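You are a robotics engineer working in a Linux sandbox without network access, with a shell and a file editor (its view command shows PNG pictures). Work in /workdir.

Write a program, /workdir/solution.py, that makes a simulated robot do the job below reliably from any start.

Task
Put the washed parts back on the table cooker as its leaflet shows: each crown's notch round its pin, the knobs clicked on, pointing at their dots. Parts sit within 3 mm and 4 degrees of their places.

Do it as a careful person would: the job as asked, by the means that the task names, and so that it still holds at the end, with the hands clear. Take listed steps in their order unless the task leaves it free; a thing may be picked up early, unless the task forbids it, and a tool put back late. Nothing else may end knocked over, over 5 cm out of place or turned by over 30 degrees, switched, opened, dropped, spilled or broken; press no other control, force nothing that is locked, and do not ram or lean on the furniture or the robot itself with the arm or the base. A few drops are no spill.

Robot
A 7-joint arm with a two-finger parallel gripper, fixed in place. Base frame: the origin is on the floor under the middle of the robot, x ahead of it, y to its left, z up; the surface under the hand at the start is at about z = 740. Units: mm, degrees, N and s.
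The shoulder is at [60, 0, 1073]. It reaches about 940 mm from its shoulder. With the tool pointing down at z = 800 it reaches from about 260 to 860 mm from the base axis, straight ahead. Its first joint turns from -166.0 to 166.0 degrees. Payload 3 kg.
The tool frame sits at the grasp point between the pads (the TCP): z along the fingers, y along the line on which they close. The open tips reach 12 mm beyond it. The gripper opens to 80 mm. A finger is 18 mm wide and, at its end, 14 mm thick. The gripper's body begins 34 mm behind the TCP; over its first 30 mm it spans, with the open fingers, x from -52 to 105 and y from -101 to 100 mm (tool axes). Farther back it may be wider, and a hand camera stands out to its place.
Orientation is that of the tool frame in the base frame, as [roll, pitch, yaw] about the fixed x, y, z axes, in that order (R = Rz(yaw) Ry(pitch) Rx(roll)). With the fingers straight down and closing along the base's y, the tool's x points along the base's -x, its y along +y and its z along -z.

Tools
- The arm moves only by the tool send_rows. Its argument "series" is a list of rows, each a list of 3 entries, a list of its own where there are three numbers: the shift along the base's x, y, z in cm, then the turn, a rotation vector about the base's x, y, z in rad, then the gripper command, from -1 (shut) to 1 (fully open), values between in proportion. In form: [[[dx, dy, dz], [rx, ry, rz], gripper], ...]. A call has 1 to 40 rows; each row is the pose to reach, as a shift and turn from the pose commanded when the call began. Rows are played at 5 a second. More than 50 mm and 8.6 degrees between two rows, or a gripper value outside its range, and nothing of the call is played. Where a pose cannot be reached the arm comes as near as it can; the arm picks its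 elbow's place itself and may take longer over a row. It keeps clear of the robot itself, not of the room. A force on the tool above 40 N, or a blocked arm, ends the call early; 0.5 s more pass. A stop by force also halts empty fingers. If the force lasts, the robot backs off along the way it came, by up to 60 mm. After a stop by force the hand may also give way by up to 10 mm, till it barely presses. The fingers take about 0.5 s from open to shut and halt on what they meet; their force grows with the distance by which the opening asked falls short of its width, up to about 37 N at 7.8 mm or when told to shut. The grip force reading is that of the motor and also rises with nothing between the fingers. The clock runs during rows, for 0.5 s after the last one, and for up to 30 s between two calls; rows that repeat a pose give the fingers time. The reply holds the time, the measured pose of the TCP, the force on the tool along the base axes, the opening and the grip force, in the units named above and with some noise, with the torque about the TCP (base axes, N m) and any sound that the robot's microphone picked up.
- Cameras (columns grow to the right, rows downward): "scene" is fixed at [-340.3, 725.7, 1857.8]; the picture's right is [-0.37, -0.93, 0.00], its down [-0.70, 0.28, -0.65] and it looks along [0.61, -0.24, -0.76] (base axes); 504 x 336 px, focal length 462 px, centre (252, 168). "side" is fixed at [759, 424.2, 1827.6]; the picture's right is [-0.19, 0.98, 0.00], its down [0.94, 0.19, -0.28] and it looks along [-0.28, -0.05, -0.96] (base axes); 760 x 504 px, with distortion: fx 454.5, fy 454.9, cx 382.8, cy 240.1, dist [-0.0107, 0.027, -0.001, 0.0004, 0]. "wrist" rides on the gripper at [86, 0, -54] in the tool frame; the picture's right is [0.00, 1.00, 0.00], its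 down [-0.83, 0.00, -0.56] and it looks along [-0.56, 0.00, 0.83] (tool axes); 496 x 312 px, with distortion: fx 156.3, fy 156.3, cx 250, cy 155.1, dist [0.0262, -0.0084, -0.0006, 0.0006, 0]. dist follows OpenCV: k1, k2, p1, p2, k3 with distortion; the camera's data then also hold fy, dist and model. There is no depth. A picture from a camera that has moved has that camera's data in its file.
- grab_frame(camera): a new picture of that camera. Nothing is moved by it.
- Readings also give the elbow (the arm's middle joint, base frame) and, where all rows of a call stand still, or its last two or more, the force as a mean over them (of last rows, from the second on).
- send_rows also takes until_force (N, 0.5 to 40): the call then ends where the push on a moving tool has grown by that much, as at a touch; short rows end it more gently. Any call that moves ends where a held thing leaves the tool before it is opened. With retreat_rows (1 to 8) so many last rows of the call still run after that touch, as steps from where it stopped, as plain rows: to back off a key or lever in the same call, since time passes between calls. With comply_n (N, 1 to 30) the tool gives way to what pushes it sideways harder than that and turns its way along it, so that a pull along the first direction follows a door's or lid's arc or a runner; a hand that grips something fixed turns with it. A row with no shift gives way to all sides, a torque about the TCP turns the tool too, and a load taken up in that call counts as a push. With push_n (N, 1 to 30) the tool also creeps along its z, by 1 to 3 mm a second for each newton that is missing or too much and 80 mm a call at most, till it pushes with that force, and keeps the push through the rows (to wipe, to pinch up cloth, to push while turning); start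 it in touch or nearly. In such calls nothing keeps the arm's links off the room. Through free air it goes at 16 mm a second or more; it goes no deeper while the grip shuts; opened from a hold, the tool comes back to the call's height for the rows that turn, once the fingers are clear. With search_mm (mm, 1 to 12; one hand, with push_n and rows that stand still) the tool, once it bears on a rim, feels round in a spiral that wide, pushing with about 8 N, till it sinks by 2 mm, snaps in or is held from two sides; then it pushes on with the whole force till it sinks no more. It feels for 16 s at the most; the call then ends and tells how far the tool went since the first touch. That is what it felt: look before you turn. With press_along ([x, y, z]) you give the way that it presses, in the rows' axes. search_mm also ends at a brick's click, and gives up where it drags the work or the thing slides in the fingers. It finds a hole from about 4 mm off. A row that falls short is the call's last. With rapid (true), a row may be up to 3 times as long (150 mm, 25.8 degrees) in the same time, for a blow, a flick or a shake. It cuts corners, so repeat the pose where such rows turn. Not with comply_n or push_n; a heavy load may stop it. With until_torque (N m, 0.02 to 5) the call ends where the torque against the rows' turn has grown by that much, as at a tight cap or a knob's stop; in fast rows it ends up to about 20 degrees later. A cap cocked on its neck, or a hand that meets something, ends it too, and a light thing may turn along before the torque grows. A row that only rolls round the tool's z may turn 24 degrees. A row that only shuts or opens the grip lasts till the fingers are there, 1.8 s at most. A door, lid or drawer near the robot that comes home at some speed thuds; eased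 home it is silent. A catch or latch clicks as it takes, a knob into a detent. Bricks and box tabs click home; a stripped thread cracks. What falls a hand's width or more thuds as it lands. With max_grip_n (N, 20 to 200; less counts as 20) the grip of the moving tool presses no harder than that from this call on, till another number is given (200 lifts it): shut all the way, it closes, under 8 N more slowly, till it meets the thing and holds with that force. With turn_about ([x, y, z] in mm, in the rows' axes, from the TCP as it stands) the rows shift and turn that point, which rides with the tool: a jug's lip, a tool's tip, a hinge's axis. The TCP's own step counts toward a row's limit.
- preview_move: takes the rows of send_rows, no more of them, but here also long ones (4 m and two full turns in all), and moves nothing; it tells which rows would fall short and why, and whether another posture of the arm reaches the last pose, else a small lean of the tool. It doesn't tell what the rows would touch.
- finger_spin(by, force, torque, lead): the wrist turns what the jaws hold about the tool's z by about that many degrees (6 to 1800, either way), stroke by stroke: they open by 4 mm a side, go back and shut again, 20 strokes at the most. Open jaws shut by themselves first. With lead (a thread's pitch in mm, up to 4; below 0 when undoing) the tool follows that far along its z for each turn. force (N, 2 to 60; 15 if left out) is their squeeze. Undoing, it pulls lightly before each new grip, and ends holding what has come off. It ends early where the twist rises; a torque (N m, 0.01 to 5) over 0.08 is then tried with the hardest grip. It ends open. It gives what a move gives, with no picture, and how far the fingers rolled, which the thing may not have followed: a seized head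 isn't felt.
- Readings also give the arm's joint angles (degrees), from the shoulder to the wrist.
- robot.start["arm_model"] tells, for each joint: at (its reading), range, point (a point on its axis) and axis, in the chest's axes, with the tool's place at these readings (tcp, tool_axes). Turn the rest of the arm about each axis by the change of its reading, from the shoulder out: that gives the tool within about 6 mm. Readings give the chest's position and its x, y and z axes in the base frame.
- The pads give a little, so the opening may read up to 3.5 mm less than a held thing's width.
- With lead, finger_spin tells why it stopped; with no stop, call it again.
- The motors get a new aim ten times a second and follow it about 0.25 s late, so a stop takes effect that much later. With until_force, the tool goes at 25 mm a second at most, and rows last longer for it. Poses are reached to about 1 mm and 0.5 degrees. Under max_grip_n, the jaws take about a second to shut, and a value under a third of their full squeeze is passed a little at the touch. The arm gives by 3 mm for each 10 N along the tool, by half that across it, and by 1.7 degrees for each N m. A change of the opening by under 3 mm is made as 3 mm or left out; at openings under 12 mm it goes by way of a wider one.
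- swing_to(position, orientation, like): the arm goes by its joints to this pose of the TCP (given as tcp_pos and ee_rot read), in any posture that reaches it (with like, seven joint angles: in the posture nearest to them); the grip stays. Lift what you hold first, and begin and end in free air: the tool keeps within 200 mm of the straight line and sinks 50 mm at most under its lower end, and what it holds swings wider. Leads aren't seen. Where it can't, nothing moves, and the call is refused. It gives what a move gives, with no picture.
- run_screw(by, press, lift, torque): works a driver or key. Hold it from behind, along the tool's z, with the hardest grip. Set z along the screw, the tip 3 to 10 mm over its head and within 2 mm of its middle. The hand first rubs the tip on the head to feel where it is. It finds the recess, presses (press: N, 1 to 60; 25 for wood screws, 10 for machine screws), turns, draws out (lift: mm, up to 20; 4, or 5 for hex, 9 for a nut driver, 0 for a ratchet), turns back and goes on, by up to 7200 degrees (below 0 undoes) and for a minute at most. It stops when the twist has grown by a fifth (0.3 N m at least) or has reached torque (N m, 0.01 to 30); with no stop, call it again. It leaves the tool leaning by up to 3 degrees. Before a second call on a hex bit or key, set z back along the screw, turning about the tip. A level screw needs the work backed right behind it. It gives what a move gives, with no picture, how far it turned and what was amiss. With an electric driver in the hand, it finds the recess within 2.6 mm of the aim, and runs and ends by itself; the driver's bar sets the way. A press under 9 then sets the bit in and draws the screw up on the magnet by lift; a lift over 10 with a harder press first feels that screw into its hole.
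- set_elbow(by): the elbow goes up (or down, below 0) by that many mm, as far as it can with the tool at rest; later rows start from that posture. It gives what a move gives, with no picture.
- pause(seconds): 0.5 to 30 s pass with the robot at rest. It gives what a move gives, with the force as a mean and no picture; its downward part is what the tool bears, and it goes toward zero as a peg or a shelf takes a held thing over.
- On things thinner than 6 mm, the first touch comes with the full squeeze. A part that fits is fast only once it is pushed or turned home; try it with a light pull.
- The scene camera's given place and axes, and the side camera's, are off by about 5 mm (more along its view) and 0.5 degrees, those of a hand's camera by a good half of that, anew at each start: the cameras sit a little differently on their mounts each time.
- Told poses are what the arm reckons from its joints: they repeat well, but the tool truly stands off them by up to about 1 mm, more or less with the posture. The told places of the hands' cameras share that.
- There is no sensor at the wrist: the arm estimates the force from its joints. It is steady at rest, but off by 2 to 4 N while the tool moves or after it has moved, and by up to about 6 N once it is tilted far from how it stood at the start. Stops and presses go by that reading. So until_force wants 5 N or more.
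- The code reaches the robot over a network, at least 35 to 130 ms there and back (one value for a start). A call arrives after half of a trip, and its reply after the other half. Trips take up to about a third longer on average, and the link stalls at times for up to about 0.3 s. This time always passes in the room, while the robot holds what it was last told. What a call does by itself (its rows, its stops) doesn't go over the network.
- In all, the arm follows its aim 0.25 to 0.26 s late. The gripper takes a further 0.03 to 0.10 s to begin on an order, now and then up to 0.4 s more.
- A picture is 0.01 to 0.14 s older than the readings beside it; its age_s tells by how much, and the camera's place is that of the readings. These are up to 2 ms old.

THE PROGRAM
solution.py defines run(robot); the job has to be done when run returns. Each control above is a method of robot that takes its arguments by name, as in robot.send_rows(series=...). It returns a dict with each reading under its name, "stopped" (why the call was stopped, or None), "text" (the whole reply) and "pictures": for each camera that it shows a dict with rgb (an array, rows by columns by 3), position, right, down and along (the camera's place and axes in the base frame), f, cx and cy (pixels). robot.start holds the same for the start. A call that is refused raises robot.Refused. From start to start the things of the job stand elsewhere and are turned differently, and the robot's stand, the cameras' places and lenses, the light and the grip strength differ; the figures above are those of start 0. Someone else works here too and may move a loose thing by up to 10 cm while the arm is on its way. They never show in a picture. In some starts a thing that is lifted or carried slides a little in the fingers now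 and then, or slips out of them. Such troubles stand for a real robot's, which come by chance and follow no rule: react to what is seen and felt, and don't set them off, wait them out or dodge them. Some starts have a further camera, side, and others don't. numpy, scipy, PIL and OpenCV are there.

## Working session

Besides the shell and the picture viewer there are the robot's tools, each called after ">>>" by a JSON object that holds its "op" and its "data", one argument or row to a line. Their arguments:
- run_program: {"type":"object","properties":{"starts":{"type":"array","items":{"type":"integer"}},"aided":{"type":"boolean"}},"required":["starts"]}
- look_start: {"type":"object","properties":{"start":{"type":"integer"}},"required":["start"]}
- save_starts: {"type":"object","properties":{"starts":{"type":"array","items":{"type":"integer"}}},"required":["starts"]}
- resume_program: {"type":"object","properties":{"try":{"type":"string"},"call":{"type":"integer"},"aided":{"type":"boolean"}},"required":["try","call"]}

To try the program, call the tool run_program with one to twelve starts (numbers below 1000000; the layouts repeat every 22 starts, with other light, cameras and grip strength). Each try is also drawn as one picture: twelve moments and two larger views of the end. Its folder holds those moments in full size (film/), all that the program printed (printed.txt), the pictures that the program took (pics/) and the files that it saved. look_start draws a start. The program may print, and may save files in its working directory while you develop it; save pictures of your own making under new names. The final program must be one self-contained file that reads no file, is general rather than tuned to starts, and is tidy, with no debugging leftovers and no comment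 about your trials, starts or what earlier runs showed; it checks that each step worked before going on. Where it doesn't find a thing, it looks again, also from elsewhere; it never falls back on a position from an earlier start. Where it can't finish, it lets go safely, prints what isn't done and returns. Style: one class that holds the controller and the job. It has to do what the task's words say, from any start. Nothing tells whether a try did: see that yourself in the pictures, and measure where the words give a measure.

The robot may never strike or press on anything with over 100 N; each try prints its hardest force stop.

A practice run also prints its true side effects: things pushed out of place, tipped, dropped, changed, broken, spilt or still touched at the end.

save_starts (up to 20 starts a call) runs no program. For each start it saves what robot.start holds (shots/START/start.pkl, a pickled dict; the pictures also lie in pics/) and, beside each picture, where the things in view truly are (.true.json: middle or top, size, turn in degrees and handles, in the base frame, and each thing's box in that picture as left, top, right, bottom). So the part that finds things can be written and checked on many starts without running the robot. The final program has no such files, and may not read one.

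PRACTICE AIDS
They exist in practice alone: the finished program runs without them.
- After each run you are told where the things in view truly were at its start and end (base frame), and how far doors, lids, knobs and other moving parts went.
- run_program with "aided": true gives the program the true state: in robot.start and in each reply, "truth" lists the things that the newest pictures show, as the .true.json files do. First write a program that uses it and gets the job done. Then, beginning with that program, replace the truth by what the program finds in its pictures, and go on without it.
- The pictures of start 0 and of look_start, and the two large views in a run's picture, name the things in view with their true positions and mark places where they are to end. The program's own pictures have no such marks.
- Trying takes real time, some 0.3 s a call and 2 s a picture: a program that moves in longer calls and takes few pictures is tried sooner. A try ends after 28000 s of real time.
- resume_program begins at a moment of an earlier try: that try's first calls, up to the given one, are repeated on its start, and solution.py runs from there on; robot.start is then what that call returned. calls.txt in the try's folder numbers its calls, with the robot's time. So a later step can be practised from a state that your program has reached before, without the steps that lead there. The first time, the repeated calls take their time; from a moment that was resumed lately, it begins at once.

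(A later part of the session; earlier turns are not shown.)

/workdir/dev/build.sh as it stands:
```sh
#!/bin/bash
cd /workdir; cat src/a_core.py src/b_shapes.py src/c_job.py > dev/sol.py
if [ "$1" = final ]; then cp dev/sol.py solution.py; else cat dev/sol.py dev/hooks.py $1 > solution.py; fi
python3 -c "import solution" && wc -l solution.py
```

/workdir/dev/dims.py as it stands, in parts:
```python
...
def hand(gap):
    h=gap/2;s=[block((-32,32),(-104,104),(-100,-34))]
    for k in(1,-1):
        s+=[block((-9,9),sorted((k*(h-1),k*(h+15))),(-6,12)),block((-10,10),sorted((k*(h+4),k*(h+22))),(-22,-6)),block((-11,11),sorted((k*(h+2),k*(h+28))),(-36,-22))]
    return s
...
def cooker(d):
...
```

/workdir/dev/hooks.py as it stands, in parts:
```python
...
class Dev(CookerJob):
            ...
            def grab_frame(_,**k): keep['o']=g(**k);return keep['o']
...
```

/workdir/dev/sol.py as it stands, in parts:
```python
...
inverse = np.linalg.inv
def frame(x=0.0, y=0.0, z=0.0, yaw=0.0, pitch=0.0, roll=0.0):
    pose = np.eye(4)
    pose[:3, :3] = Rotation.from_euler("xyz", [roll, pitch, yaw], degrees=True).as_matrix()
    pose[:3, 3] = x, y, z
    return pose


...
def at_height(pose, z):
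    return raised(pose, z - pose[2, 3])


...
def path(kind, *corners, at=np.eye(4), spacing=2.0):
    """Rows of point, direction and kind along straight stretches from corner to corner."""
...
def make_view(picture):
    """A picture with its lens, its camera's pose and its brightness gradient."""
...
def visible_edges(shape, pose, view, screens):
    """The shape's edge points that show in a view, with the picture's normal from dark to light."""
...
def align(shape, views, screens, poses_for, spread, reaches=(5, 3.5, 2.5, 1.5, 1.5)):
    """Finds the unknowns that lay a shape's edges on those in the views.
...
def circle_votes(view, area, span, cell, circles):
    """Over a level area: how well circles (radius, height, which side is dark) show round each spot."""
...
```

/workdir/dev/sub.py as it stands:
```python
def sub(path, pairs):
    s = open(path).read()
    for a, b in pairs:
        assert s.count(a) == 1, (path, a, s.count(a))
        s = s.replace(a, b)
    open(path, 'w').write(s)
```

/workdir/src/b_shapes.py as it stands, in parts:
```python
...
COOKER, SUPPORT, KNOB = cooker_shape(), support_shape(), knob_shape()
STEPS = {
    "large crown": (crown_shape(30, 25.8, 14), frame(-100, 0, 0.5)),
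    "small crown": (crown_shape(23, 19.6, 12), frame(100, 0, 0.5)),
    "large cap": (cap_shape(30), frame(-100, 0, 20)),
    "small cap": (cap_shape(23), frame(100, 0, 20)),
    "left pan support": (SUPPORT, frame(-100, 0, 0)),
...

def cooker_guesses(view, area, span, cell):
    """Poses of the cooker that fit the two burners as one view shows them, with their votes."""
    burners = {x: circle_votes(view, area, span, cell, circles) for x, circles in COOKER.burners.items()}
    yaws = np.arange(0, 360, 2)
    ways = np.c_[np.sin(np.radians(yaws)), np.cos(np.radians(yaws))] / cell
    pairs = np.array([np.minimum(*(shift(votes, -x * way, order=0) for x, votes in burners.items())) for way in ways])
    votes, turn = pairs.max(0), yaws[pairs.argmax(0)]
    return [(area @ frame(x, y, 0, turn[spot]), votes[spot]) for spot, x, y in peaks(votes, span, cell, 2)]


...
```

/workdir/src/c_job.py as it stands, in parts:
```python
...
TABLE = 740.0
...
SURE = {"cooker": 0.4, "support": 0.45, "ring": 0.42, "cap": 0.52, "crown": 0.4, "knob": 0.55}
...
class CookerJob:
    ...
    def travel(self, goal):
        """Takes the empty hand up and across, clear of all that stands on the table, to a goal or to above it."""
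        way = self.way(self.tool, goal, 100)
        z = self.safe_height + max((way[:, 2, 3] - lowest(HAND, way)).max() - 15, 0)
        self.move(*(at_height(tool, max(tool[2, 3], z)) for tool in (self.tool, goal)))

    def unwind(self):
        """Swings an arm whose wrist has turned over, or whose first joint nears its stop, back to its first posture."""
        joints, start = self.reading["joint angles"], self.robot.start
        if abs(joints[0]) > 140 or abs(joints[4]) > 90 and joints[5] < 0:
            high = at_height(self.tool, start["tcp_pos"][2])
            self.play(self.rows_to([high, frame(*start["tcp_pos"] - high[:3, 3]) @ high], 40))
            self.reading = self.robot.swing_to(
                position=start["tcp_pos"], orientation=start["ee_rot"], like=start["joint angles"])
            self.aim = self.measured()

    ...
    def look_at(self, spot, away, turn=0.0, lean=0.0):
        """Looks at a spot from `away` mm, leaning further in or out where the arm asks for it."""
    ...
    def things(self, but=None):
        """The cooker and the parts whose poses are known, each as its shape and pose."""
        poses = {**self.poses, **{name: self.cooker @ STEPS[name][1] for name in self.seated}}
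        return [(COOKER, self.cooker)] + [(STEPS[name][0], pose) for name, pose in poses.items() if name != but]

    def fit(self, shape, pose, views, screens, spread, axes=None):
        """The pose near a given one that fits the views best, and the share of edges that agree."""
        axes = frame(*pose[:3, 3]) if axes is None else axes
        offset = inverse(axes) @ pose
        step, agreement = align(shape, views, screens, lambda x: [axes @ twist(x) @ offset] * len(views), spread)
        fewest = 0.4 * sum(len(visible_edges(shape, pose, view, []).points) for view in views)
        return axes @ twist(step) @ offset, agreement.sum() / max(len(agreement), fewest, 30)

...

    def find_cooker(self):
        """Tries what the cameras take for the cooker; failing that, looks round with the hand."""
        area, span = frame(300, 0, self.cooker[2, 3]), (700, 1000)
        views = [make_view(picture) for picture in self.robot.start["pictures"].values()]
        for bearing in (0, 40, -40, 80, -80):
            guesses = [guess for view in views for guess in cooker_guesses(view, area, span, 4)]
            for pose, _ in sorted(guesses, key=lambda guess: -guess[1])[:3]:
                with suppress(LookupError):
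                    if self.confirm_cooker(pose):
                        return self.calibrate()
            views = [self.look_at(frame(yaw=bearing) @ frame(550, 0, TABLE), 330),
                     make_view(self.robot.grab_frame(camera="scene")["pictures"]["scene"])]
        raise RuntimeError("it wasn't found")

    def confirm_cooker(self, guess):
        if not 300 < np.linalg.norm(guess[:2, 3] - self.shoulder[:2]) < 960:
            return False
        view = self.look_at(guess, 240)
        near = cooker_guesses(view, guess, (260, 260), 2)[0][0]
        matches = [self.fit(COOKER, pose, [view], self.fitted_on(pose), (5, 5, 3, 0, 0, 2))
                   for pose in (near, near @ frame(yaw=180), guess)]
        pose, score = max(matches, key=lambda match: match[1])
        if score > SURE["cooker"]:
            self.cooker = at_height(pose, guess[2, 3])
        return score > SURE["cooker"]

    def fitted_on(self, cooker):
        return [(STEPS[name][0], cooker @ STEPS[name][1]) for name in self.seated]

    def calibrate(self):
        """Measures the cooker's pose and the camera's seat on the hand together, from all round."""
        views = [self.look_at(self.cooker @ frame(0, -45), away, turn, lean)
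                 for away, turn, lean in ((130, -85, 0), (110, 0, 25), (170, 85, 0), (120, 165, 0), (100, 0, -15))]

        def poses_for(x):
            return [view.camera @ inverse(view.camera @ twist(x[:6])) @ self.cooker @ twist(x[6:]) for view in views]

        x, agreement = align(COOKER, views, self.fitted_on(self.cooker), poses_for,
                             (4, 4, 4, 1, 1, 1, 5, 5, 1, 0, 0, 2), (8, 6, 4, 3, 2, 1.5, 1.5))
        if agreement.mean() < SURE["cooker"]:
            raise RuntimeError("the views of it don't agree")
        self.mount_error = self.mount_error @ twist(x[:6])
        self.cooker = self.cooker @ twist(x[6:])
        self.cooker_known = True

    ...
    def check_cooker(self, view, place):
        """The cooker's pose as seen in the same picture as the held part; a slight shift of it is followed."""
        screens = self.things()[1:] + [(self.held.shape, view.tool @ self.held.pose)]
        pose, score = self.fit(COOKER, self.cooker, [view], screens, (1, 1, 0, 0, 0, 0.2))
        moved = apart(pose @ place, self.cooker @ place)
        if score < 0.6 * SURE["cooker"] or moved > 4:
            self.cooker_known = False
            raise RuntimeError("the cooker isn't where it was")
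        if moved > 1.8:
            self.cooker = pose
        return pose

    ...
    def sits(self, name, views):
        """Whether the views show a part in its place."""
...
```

```bash
cd /workdir; cat > /tmp/t4.py <<'EOF'
import sys;sys.path.insert(0,'dev')
from sub import sub
sub('src/b_shapes.py', [
('''def cooker_guesses(view, area, span, cell):
    """Poses of the cooker that fit the two burners as one view shows them, with their votes."""
    burners = {x: circle_votes(view, area, span, cell, circles) for x, circles in COOKER.burners.items()}
''','''def cooker_under(parts):
    """The cooker without the edges that the fitted parts hide or shade; a pan support stands in for its burner."""
    edges, burners = COOKER.edges, dict(COOKER.burners)
    for shape, place in (STEPS[name] for name in parts):
        edges = edges[np.linalg.norm(edges[:, :2] - place[:2, 3], axis=1) > shape.radius + 3]
        if shape is SUPPORT:
            burners[place[0, 3]] = shape.circles
    return SimpleNamespace(**{**vars(COOKER), "edges": edges, "burners": burners})


def cooker_guesses(cooker, view, area, span, cell):
    """Poses of the cooker that fit the two burners as one view shows them, with their votes."""
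    burners = {x: circle_votes(view, area, span, cell, circles) for x, circles in cooker.burners.items()}
'''),
])
sub('src/c_job.py', [
('''        way = self.way(self.tool, goal, 100)
        z = self.safe_height''','''        swing, pivot = self.bearing(goal) - self.bearing(self.tool), frame(*self.shoulder)
        if abs(swing) > 100:
            self.travel(pivot @ frame(yaw=swing / 2) @ inverse(pivot) @ self.tool)
        way = self.way(self.tool, goal, 100)
        z = self.safe_height'''),
('''        """Swings an arm whose wrist has turned over, or whose first joint nears its stop, back to its first posture."""
''','''        """Swings the arm back to its first posture if shoulder or elbow nears a stop, or the wrist has turned over."""
'''),
('''        if abs(joints[0]) > 140 or abs(joints[4]) > 90 and joints[5] < 0:
''','''        if abs(joints[0]) > 140 or joints[3] > 173 or abs(joints[4]) > 90 and joints[5] < 0:
'''),
('''    def find_cooker(self):
        """Tries what the cameras take for the cooker; failing that, looks round with the hand."""
        area, span = frame(300, 0, self.cooker[2, 3]), (700, 1000)
        views = [make_view(picture) for picture in self.robot.start["pictures"].values()]
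        for bearing in (0, 40, -40, 80, -80):
            guesses = [guess for view in views for guess in cooker_guesses(view, area, span, 4)]
            for pose, _ in sorted(guesses, key=lambda guess: -guess[1])[:3]:
                with suppress(LookupError):
                    if self.confirm_cooker(pose):
                        return self.calibrate()
            views = [self.look_at(frame(yaw=bearing) @ frame(550, 0, TABLE), 330),
                     make_view(self.robot.grab_frame(camera="scene")["pictures"]["scene"])]
        raise RuntimeError("it wasn't found")

    def confirm_cooker(self, guess):
        if not 300 < np.linalg.norm(guess[:2, 3] - self.shoulder[:2]) < 960:
            return False
        view = self.look_at(guess, 240)
        near = cooker_guesses(view, guess, (260, 260), 2)[0][0]
        matches = [self.fit(COOKER, pose, [view], self.fitted_on(pose), (5, 5, 3, 0, 0, 2))
                   for pose in (near, near @ frame(yaw=180), guess)]
        pose, score = max(matches, key=lambda match: match[1])
        if score > SURE["cooker"]:
            self.cooker = at_height(pose, guess[2, 3])
        return score > SURE["cooker"]
''','''    def cooker_leads(self):
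        """Where the cooker may stand: as last seen, as the cameras showed it first, and as looks all round show it."""
        def best_in(*views):
            area, model = frame(300, 0, self.cooker[2, 3]), cooker_under(self.seated)
            guesses = [guess for view in views for guess in cooker_guesses(model, view, area, (700, 1000), 4)]
            return [pose for pose, _ in sorted(guesses, key=lambda guess: -guess[1])[:3]]

        yield self.cooker
        yield from best_in(*map(make_view, self.robot.start["pictures"].values()))
        for bearing in (0, 40, -40, 80, -80):
            view = self.look_at(frame(yaw=bearing) @ frame(550, 0, TABLE), 330)
            yield from best_in(view, make_view(self.robot.grab_frame(camera="scene")["pictures"]["scene"]))

    def find_cooker(self):
        for guess in self.cooker_leads():
            with suppress(LookupError):
                if 300 < np.linalg.norm(guess[:2, 3] - self.shoulder[:2]) < 960 and self.confirm_cooker(guess):
                    return self.calibrate()
        raise RuntimeError("it wasn't found")

    def confirm_cooker(self, guess):
        """Looks from above for the cooker near a guess, and takes its pose if it is there."""
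        view, model = self.look_at(guess, 240), cooker_under(self.seated)
        near = cooker_guesses(model, view, guess, (260, 260), 2)[0][0]
        matches = [self.fit(model, pose, [view], self.fitted_on(pose), (5, 5, 3, 0, 0, 2))
                   for pose in (near, near @ frame(yaw=180), guess)]
        pose, score = max(matches, key=lambda match: match[1])
        if score > SURE["cooker"]:
            self.cooker = at_height(pose, guess[2, 3])
        return score > SURE["cooker"]
'''),
('''        """Measures the cooker's pose and the camera's seat on the hand together, from all round."""
''','''        """Measures the cooker's pose from all round; while it is bare, also its height and how the camera sits."""
'''),
('''        x, agreement = align(COOKER, views, self.fitted_on(self.cooker), poses_for,
                             (4, 4, 4, 1, 1, 1, 5, 5, 1, 0, 0, 2), (8, 6, 4, 3, 2, 1.5, 1.5))
        if agreement.mean() < SURE["cooker"]:
            raise RuntimeError("the views of it don't agree")
''','''        spread = (0, 0, 0, 0, 0, 0, 5, 5, 0, 0, 0, 2) if self.seated else (4, 4, 4, 1, 1, 1, 5, 5, 1, 0, 0, 2)
        x, agreement = align(cooker_under(self.seated), views, self.fitted_on(self.cooker), poses_for, spread,
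                             (8, 6, 4, 3, 2, 1.5, 1.5))
        if agreement.mean() < SURE["cooker"]:
            raise LookupError("the views of it don't agree")
'''),
('''        screens = self.things()[1:] + [(self.held.shape, view.tool @ self.held.pose)]
        pose, score = self.fit(COOKER, self.cooker, [view], screens, (1, 1, 0, 0, 0, 0.2))
''','''        model, screens = cooker_under(self.seated), self.things()[1:] + [(self.held.shape, view.tool @ self.held.pose)]
        if len(visible_edges(model, self.cooker, view, screens).points) < 40:
            return self.cooker
        pose, score = self.fit(model, self.cooker, [view], screens, (1, 1, 0, 0, 0, 0.2))
'''),
])
EOF
python3 /tmp/t4.py; cat > dev/x_lost.py <<'EOF'

class X(Dev):
    once=set()
    def __init__(s,r):
        super().__init__(r);s.k=int(r.start['tcp_pos'][0]*10)
        p=r.start['pictures']
        for k in p: p[k]=dict(p[k],rgb=p[k]['rgb'][::-1,::-1].copy())
    def check_cooker(s,view,place):
        if s.name in('coffee pot ring','right knob','small cap','right pan support') and s.name not in s.once:
            s.once.add(s.name);s.cooker_known=False;s.wrong=True;raise RuntimeError('cooker lost on purpose')
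        return super().check_cooker(view,place)
    def find_cooker(s):
        if s.seated:
            g=np.random.default_rng(s.k+len(s.seated));s.cooker=s.cooker@frame(*g.uniform(-70,70,2)*(1,.5),0,g.uniform(-10,10))
        super().find_cooker()
EOF
dev/build.sh dev/x_lost.py;  awk 'length>120{print FILENAME":"FNR": "length}' src/*.py
```

```text
1529 solution.py
```

>>> {"op": "run_program", "data": {
  "starts": [202,212,233,217],
  "aided": true
}}

```text
start 202: the program ran to its end; ended at 662 s after 328 calls; force stops 1, the hardest at 40 N; side effects: none; picture: runs/038_start202/film.png
truly, at the start (base frame, mm): large burner crown middle [201.0, 555.0, 752.0], turned 174.0 degrees; large burner cap middle [491.0, 154.0, 745.0], turned -110.0 degrees; pan support middle [391.0, 667.0, 762.0], turned 47.0 degrees; small burner crown middle [377.0, 280.0, 752.0], turned -43.0 degrees; small burner cap middle [318.0, 546.0, 745.0], turned 62.0 degrees; pan support middle [776.0, 210.0, 762.0], turned -25.0 degrees; coffee pot ring middle [676.0, -3.0, 746.0], turned -34.0 degrees; cooker knob middle [336.0, 330.0, 752.0], turned -59.0 degrees; cooker knob middle [545.0, 88.0, 752.0], turned -145.0 degrees
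truly, at the end (base frame, mm): large burner crown middle [482.0, 489.0, 815.0], turned -44.0 degrees; large burner cap middle [482.0, 490.0, 827.0], turned -110.0 degrees; pan support middle [483.0, 489.0, 824.0], turned 45.0 degrees; small burner crown middle [624.0, 348.0, 815.0], turned -45.0 degrees; small burner cap middle [624.0, 348.0, 827.0], turned 62.0 degrees; pan support middle [624.0, 348.0, 824.0], turned -45.0 degrees; coffee pot ring middle [624.0, 348.0, 846.0], turned 15.0 degrees; cooker knob middle [438.0, 367.0, 814.0], turned -45.0 degrees; cooker knob middle [501.0, 303.0, 814.0], turned -45.0 degrees; table cooker middle [542.0, 407.0, 780.0], turned -45.0 degrees; cooker leaflet middle [748.0, 624.0, 873.0], turned -45.0 degrees; glass peg middle [164.0, 694.0, 801.0], turned 135.0 degrees; glass peg middle [196.0, 726.0, 801.0], turned 135.0 degrees; glass peg middle [132.0, 663.0, 801.0], turned 135.0 degrees; divider middle [227.0, 757.0, 800.0], turned -45.0 degrees; divider middle [259.0, 789.0, 800.0], turned -45.0 degrees
small cap: cooker lost on purpose
right pan support: cooker lost on purpose
coffee pot ring: cooker lost on purpose
right knob: cooker lost on purpose
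All parts are in their places.

start 212: the program ran to its end; ended at 685 s after 352 calls; force stops 0; side effects: none; picture: runs/038_start212/film.png
truly, at the start (base frame, mm): large burner crown middle [140.0, 545.0, 752.0], turned -152.0 degrees; large burner cap middle [448.0, 264.0, 745.0], turned 136.0 degrees; pan support middle [395.0, 771.0, 762.0], turned 42.0 degrees; small burner crown middle [418.0, 342.0, 752.0], turned -40.0 degrees; small burner cap middle [280.0, 453.0, 745.0], turned -20.0 degrees; pan support middle [800.0, 302.0, 762.0], turned -31.0 degrees; coffee pot ring middle [662.0, 172.0, 746.0], turned -21.0 degrees; cooker knob middle [365.0, 381.0, 752.0], turned 18.0 degrees; cooker knob middle [545.0, 206.0, 752.0], turned -45.0 degrees; glass peg middle [132.0, 733.0, 801.0], turned 135.0 degrees; glass peg middle [164.0, 765.0, 801.0], turned 135.0 degrees; drain stopper middle [65.0, 673.0, 752.0], turned 135.0 degrees; glass peg middle [196.0, 797.0, 801.0], turned 135.0 degrees; divider middle [227.0, 828.0, 800.0], turned -45.0 degrees; peg block middle [196.0, 797.0, 753.0], turned -45.0 degrees; table cooker middle [542.0, 478.0, 780.0], turned -45.0 degrees
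truly, at the end (base frame, mm): large burner crown middle [482.0, 560.0, 815.0], turned -45.0 degrees; large burner cap middle [482.0, 560.0, 827.0], turned 137.0 degrees; pan support middle [483.0, 560.0, 824.0], turned 45.0 degrees; small burner crown middle [624.0, 418.0, 815.0], turned -45.0 degrees; small burner cap middle [624.0, 419.0, 827.0], turned -19.0 degrees; pan support middle [624.0, 419.0, 824.0], turned -45.0 degrees; coffee pot ring middle [624.0, 419.0, 846.0], turned -45.0 degrees; cooker knob middle [438.0, 438.0, 814.0], turned -44.0 degrees; cooker knob middle [501.0, 374.0, 814.0], turned -45.0 degrees; table cooker middle [542.0, 478.0, 780.0], turned -45.0 degrees; cooker leaflet middle [758.0, 625.0, 873.0], turned -45.0 degrees; glass peg middle [164.0, 765.0, 801.0], turned 135.0 degrees; glass peg middle [196.0, 797.0, 801.0], turned 135.0 degrees; glass peg middle [132.0, 733.0, 801.0], turned 135.0 degrees; divider middle [227.0, 828.0, 800.0], turned -45.0 degrees; divider middle [259.0, 860.0, 800.0], turned -45.0 degrees
small cap: cooker lost on purpose
right pan support: cooker lost on purpose
coffee pot ring: cooker lost on purpose
right knob: cooker lost on purpose
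All parts are in their places.

start 233: the program ran to its end; ended at 266 s after 142 calls; force stops 0; side effects: none; picture: runs/038_start233/film.png
truly, at the start (base frame, mm): large burner crown middle [203.0, 553.0, 752.0], turned 24.0 degrees; large burner cap middle [349.0, 151.0, 745.0], turned 145.0 degrees; pan support middle [327.0, 728.0, 762.0], turned -142.0 degrees; small burner crown middle [283.0, 258.0, 752.0], turned -74.0 degrees; small burner cap middle [146.0, 360.0, 745.0], turned -84.0 degrees; pan support middle [706.0, 221.0, 762.0], turned 47.0 degrees; coffee pot ring middle [538.0, 24.0, 746.0], turned 10.0 degrees; cooker knob middle [225.0, 322.0, 752.0], turned -73.0 degrees; cooker knob middle [455.0, 108.0, 752.0], turned -76.0 degrees; glass peg middle [26.0, 627.0, 801.0], turned 135.0 degrees; drain stopper middle [-41.0, 567.0, 752.0], turned 135.0 degrees; glass peg middle [58.0, 659.0, 801.0], turned 135.0 degrees; glass peg middle [90.0, 691.0, 801.0], turned 135.0 degrees; peg tip middle [-105.0, 631.0, 750.0], turned 135.0 degrees; peg tip middle [-65.0, 670.0, 750.0], turned 135.0 degrees; divider middle [121.0, 722.0, 800.0], turned -45.0 degrees
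truly, at the end (base frame, mm): large burner crown middle [376.0, 454.0, 815.0], turned -46.0 degrees; large burner cap middle [376.0, 453.0, 827.0], turned 145.0 degrees; pan support middle [327.0, 728.0, 762.0], turned -142.0 degrees; small burner crown middle [518.0, 312.0, 815.0], turned -46.0 degrees; small burner cap middle [147.0, 361.0, 745.0], turned -84.0 degrees; pan support middle [706.0, 221.0, 762.0], turned 47.0 degrees; coffee pot ring middle [538.0, 24.0, 746.0], turned 10.0 degrees; cooker knob middle [225.0, 322.0, 752.0], turned -73.0 degrees; cooker knob middle [455.0, 108.0, 752.0], turned -76.0 degrees; glass peg middle [26.0, 627.0, 801.0], turned 135.0 degrees; table cooker middle [436.0, 372.0, 780.0], turned -45.0 degrees; drain stopper middle [-41.0, 567.0, 752.0], turned 135.0 degrees; glass peg middle [58.0, 659.0, 801.0], turned 135.0 degrees; glass peg middle [90.0, 691.0, 801.0], turned 135.0 degrees; peg block middle [90.0, 691.0, 753.0], turned -45.0 degrees; divider middle [121.0, 722.0, 800.0], turned -45.0 degrees
small cap: cooker lost on purpose
small cap: expected non-negative integer
small cap: expected non-negative integer
small cap: expected non-negative integer
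small cap: expected non-negative integer
small cap: expected non-negative integer
small cap: expected non-negative integer
small cap: expected non-negative integer
Not done: small cap, left pan support, right pan support, coffee pot ring, left knob, right knob

start 217: the program ran to its end; ended at 733 s after 367 calls; force stops 0; side effects: none; picture: runs/038_start217/film.png
truly, at the start (base frame, mm): large burner crown middle [628.0, 317.0, 752.0], turned 135.0 degrees; large burner cap middle [563.0, -102.0, 745.0], turned 71.0 degrees; pan support middle [793.0, 248.0, 762.0], turned -3.0 degrees; small burner crown middle [600.0, 77.0, 752.0], turned 90.0 degrees; small burner cap middle [573.0, 164.0, 745.0], turned 99.0 degrees; pan support middle [838.0, -356.0, 762.0], turned -96.0 degrees; coffee pot ring middle [588.0, -347.0, 746.0], turned -124.0 degrees; cooker knob middle [595.0, -12.0, 752.0], turned -5.0 degrees; cooker knob middle [554.0, -197.0, 752.0], turned -74.0 degrees; table cooker middle [771.0, -45.0, 780.0], turned -90.0 degrees
truly, at the end (base frame, mm): large burner crown middle [787.0, 55.0, 815.0], turned -90.0 degrees; large burner cap middle [787.0, 55.0, 827.0], turned 72.0 degrees; pan support middle [787.0, 56.0, 824.0], turned 0.0 degrees; small burner crown middle [787.0, -145.0, 815.0], turned -90.0 degrees; small burner cap middle [788.0, -145.0, 827.0], turned 100.0 degrees; pan support middle [788.0, -145.0, 824.0], turned -90.0 degrees; coffee pot ring middle [787.0, -145.0, 846.0], turned -150.0 degrees; cooker knob middle [669.0, 0.0, 814.0], turned -90.0 degrees; cooker knob middle [669.0, -90.0, 814.0], turned -90.0 degrees; table cooker middle [771.0, -45.0, 780.0], turned -90.0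 degrees; cooker leaflet middle [1040.0, -19.0, 873.0], turned -96.0 degrees; glass peg middle [707.0, 425.0, 801.0], turned 90.0 degrees; glass peg middle [752.0, 425.0, 801.0], turned 90.0 degrees; glass peg middle [662.0, 425.0, 801.0], turned 90.0 degrees; divider middle [796.0, 425.0, 800.0], turned -90.0 degrees; divider middle [841.0, 425.0, 800.0], turned -90.0 degrees
large cap: it slipped in the fingers
small cap: cooker lost on purpose
right pan support: cooker lost on purpose
coffee pot ring: cooker lost on purpose
right knob: cooker lost on purpose
All parts are in their places.
```

```bash
cd /workdir; grep -B8 -A6 'limit' runs/038_start202/trace.txt | cut -c1-220; for s in 202 212 233 217; do echo "### $s"; grep -E 'calib|confirm|NOARR|UNW' runs/038_start$s/trace.txt | cut -c1-160 | awk '/confirm/{printf "%s ",$NF;next}{print}'; done
```

```text
  554  located [546.   87.7 752.5] yaw -142 tilt 0 [('cooker knob', [545.0, 88.0, 752.0], -145.0, 0)]
  554  plan 0.6 head -7 -> 90 lean 0 0 z 22 w 12 strain 0.0 0.0 stoop 0.0 0.0 out 0.0 clear [17. 25. 24. 10.]  cpu 64
  563   fit pick knob [98] [ 0.3 -0.4 -0.  -0.   0.  -1.7] 0.82
  568   grip 0 11.9 44.2
  568   fit pick knob [99] [-0.2  0.2 -0.   0.  -0.  -0.3] 0.85
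  574   fit check_hold knob [100] [-0.   0.  -1.6  0.   0.  -0. ] 0.51
  574 !! cooker lost on purpose
  575   grip 0 11.9 43.5
  582   play 8 14 z 762.0 want 750.2 gap 11.9   in row 9: the force on the tool passed its limit at 40 N (the readings are from af
  588 == right knob cpu 64
  592   fit confirm_cooker cooker [101] [-0.1  0.6  0.3 -0.   0.  -0.4] 0.91
  592   fit confirm_cooker cooker [101] [ 0.5 -0.9  0.1 -0.  -0.  -0. ] 0.08
  592   fit confirm_cooker cooker [101] [ 1.3 -1.5  0.1  0.  -0.   0.4] 0.06
  614 calib [ 1.9  -4.68  0.85  0.24 -0.06  0.15] [554.36 418.48 802.88] -45.17
  617   examine knob 18 [107] [545.7  86.6 740.9] -141.9  0.72
### 202
0.57 0.23 0.07    28 calib [ 1.9  -4.68  0.85  0.24 -0.06  0.15] [554.19 418.64 802.88] -45.08
0.47 0.74 0.03   252 calib [ 1.9  -4.68  0.85  0.24 -0.06  0.15] [554.13 418.68 802.88] -45.08
0.72 0.23 0.08   384 calib [ 1.9  -4.68  0.85  0.24 -0.06  0.15] [554.13 418.71 802.88] -45.09
0.71 0.08 0.07   483 calib [ 1.9  -4.68  0.85  0.24 -0.06  0.15] [554.21 418.52 802.88] -45.12
0.91 0.08 0.06   614 calib [ 1.9  -4.68  0.85  0.24 -0.06  0.15] [554.36 418.48 802.88] -45.17
### 212
0.21 0.22 0.05 0.20 0.21 0.06 0.11 0.13 0.06 0.76 0.26 0.13    43 calib [-0.24  1.22 -0.29 -0.19  0.14 -0.33] [551.97 489.58 802.11] -44.89
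0.43 0.69 0.34   261 calib [-0.24  1.22 -0.29 -0.19  0.14 -0.33] [551.84 489.41 802.11] -44.92
0.70 0.23 0.03   388 calib [-0.24  1.22 -0.29 -0.19  0.14 -0.33] [551.74 489.54 802.11] -44.89
0.91 0.09 0.05   489 calib [-0.24  1.22 -0.29 -0.19  0.14 -0.33] [551.79 489.66 802.11] -44.86
0.10 0.92 0.11   640 calib [-0.24  1.22 -0.29 -0.19  0.14 -0.33] [552.07 489.49 802.11] -44.96
### 233
0.62 0.24 0.06    28 calib [-2.09 -0.39 -1.79  0.04  0.03  0.02] [445.9  382.71 802.8 ] -44.91
### 217
0.20 0.16 0.06 0.77 0.29 0.06    29 calib [ 2.15 -3.26 -5.56 -0.26  0.15 -0.02] [786.64 -45.74 802.4 ] -90.09
0.53 0.86 0.10   300 calib [ 2.15 -3.26 -5.56 -0.26  0.15 -0.02] [786.63 -45.77 802.4 ] -90.08
0.80 0.29 0.11   430 calib [ 2.15 -3.26 -5.56 -0.26  0.15 -0.02] [786.7  -45.84 802.4 ] -90.14
0.11 0.89 0.05   526 calib [ 2.15 -3.26 -5.56 -0.26  0.15 -0.02] [786.66 -45.9  802.4 ] -90.11
0.09 0.93 0.10   688 calib [ 2.15 -3.26 -5.56 -0.26  0.15 -0.02] [786.64 -45.91 802.4 ] -90.12
```

```bash
cd /workdir; dev/build.sh
```

```text
1514 solution.py
```

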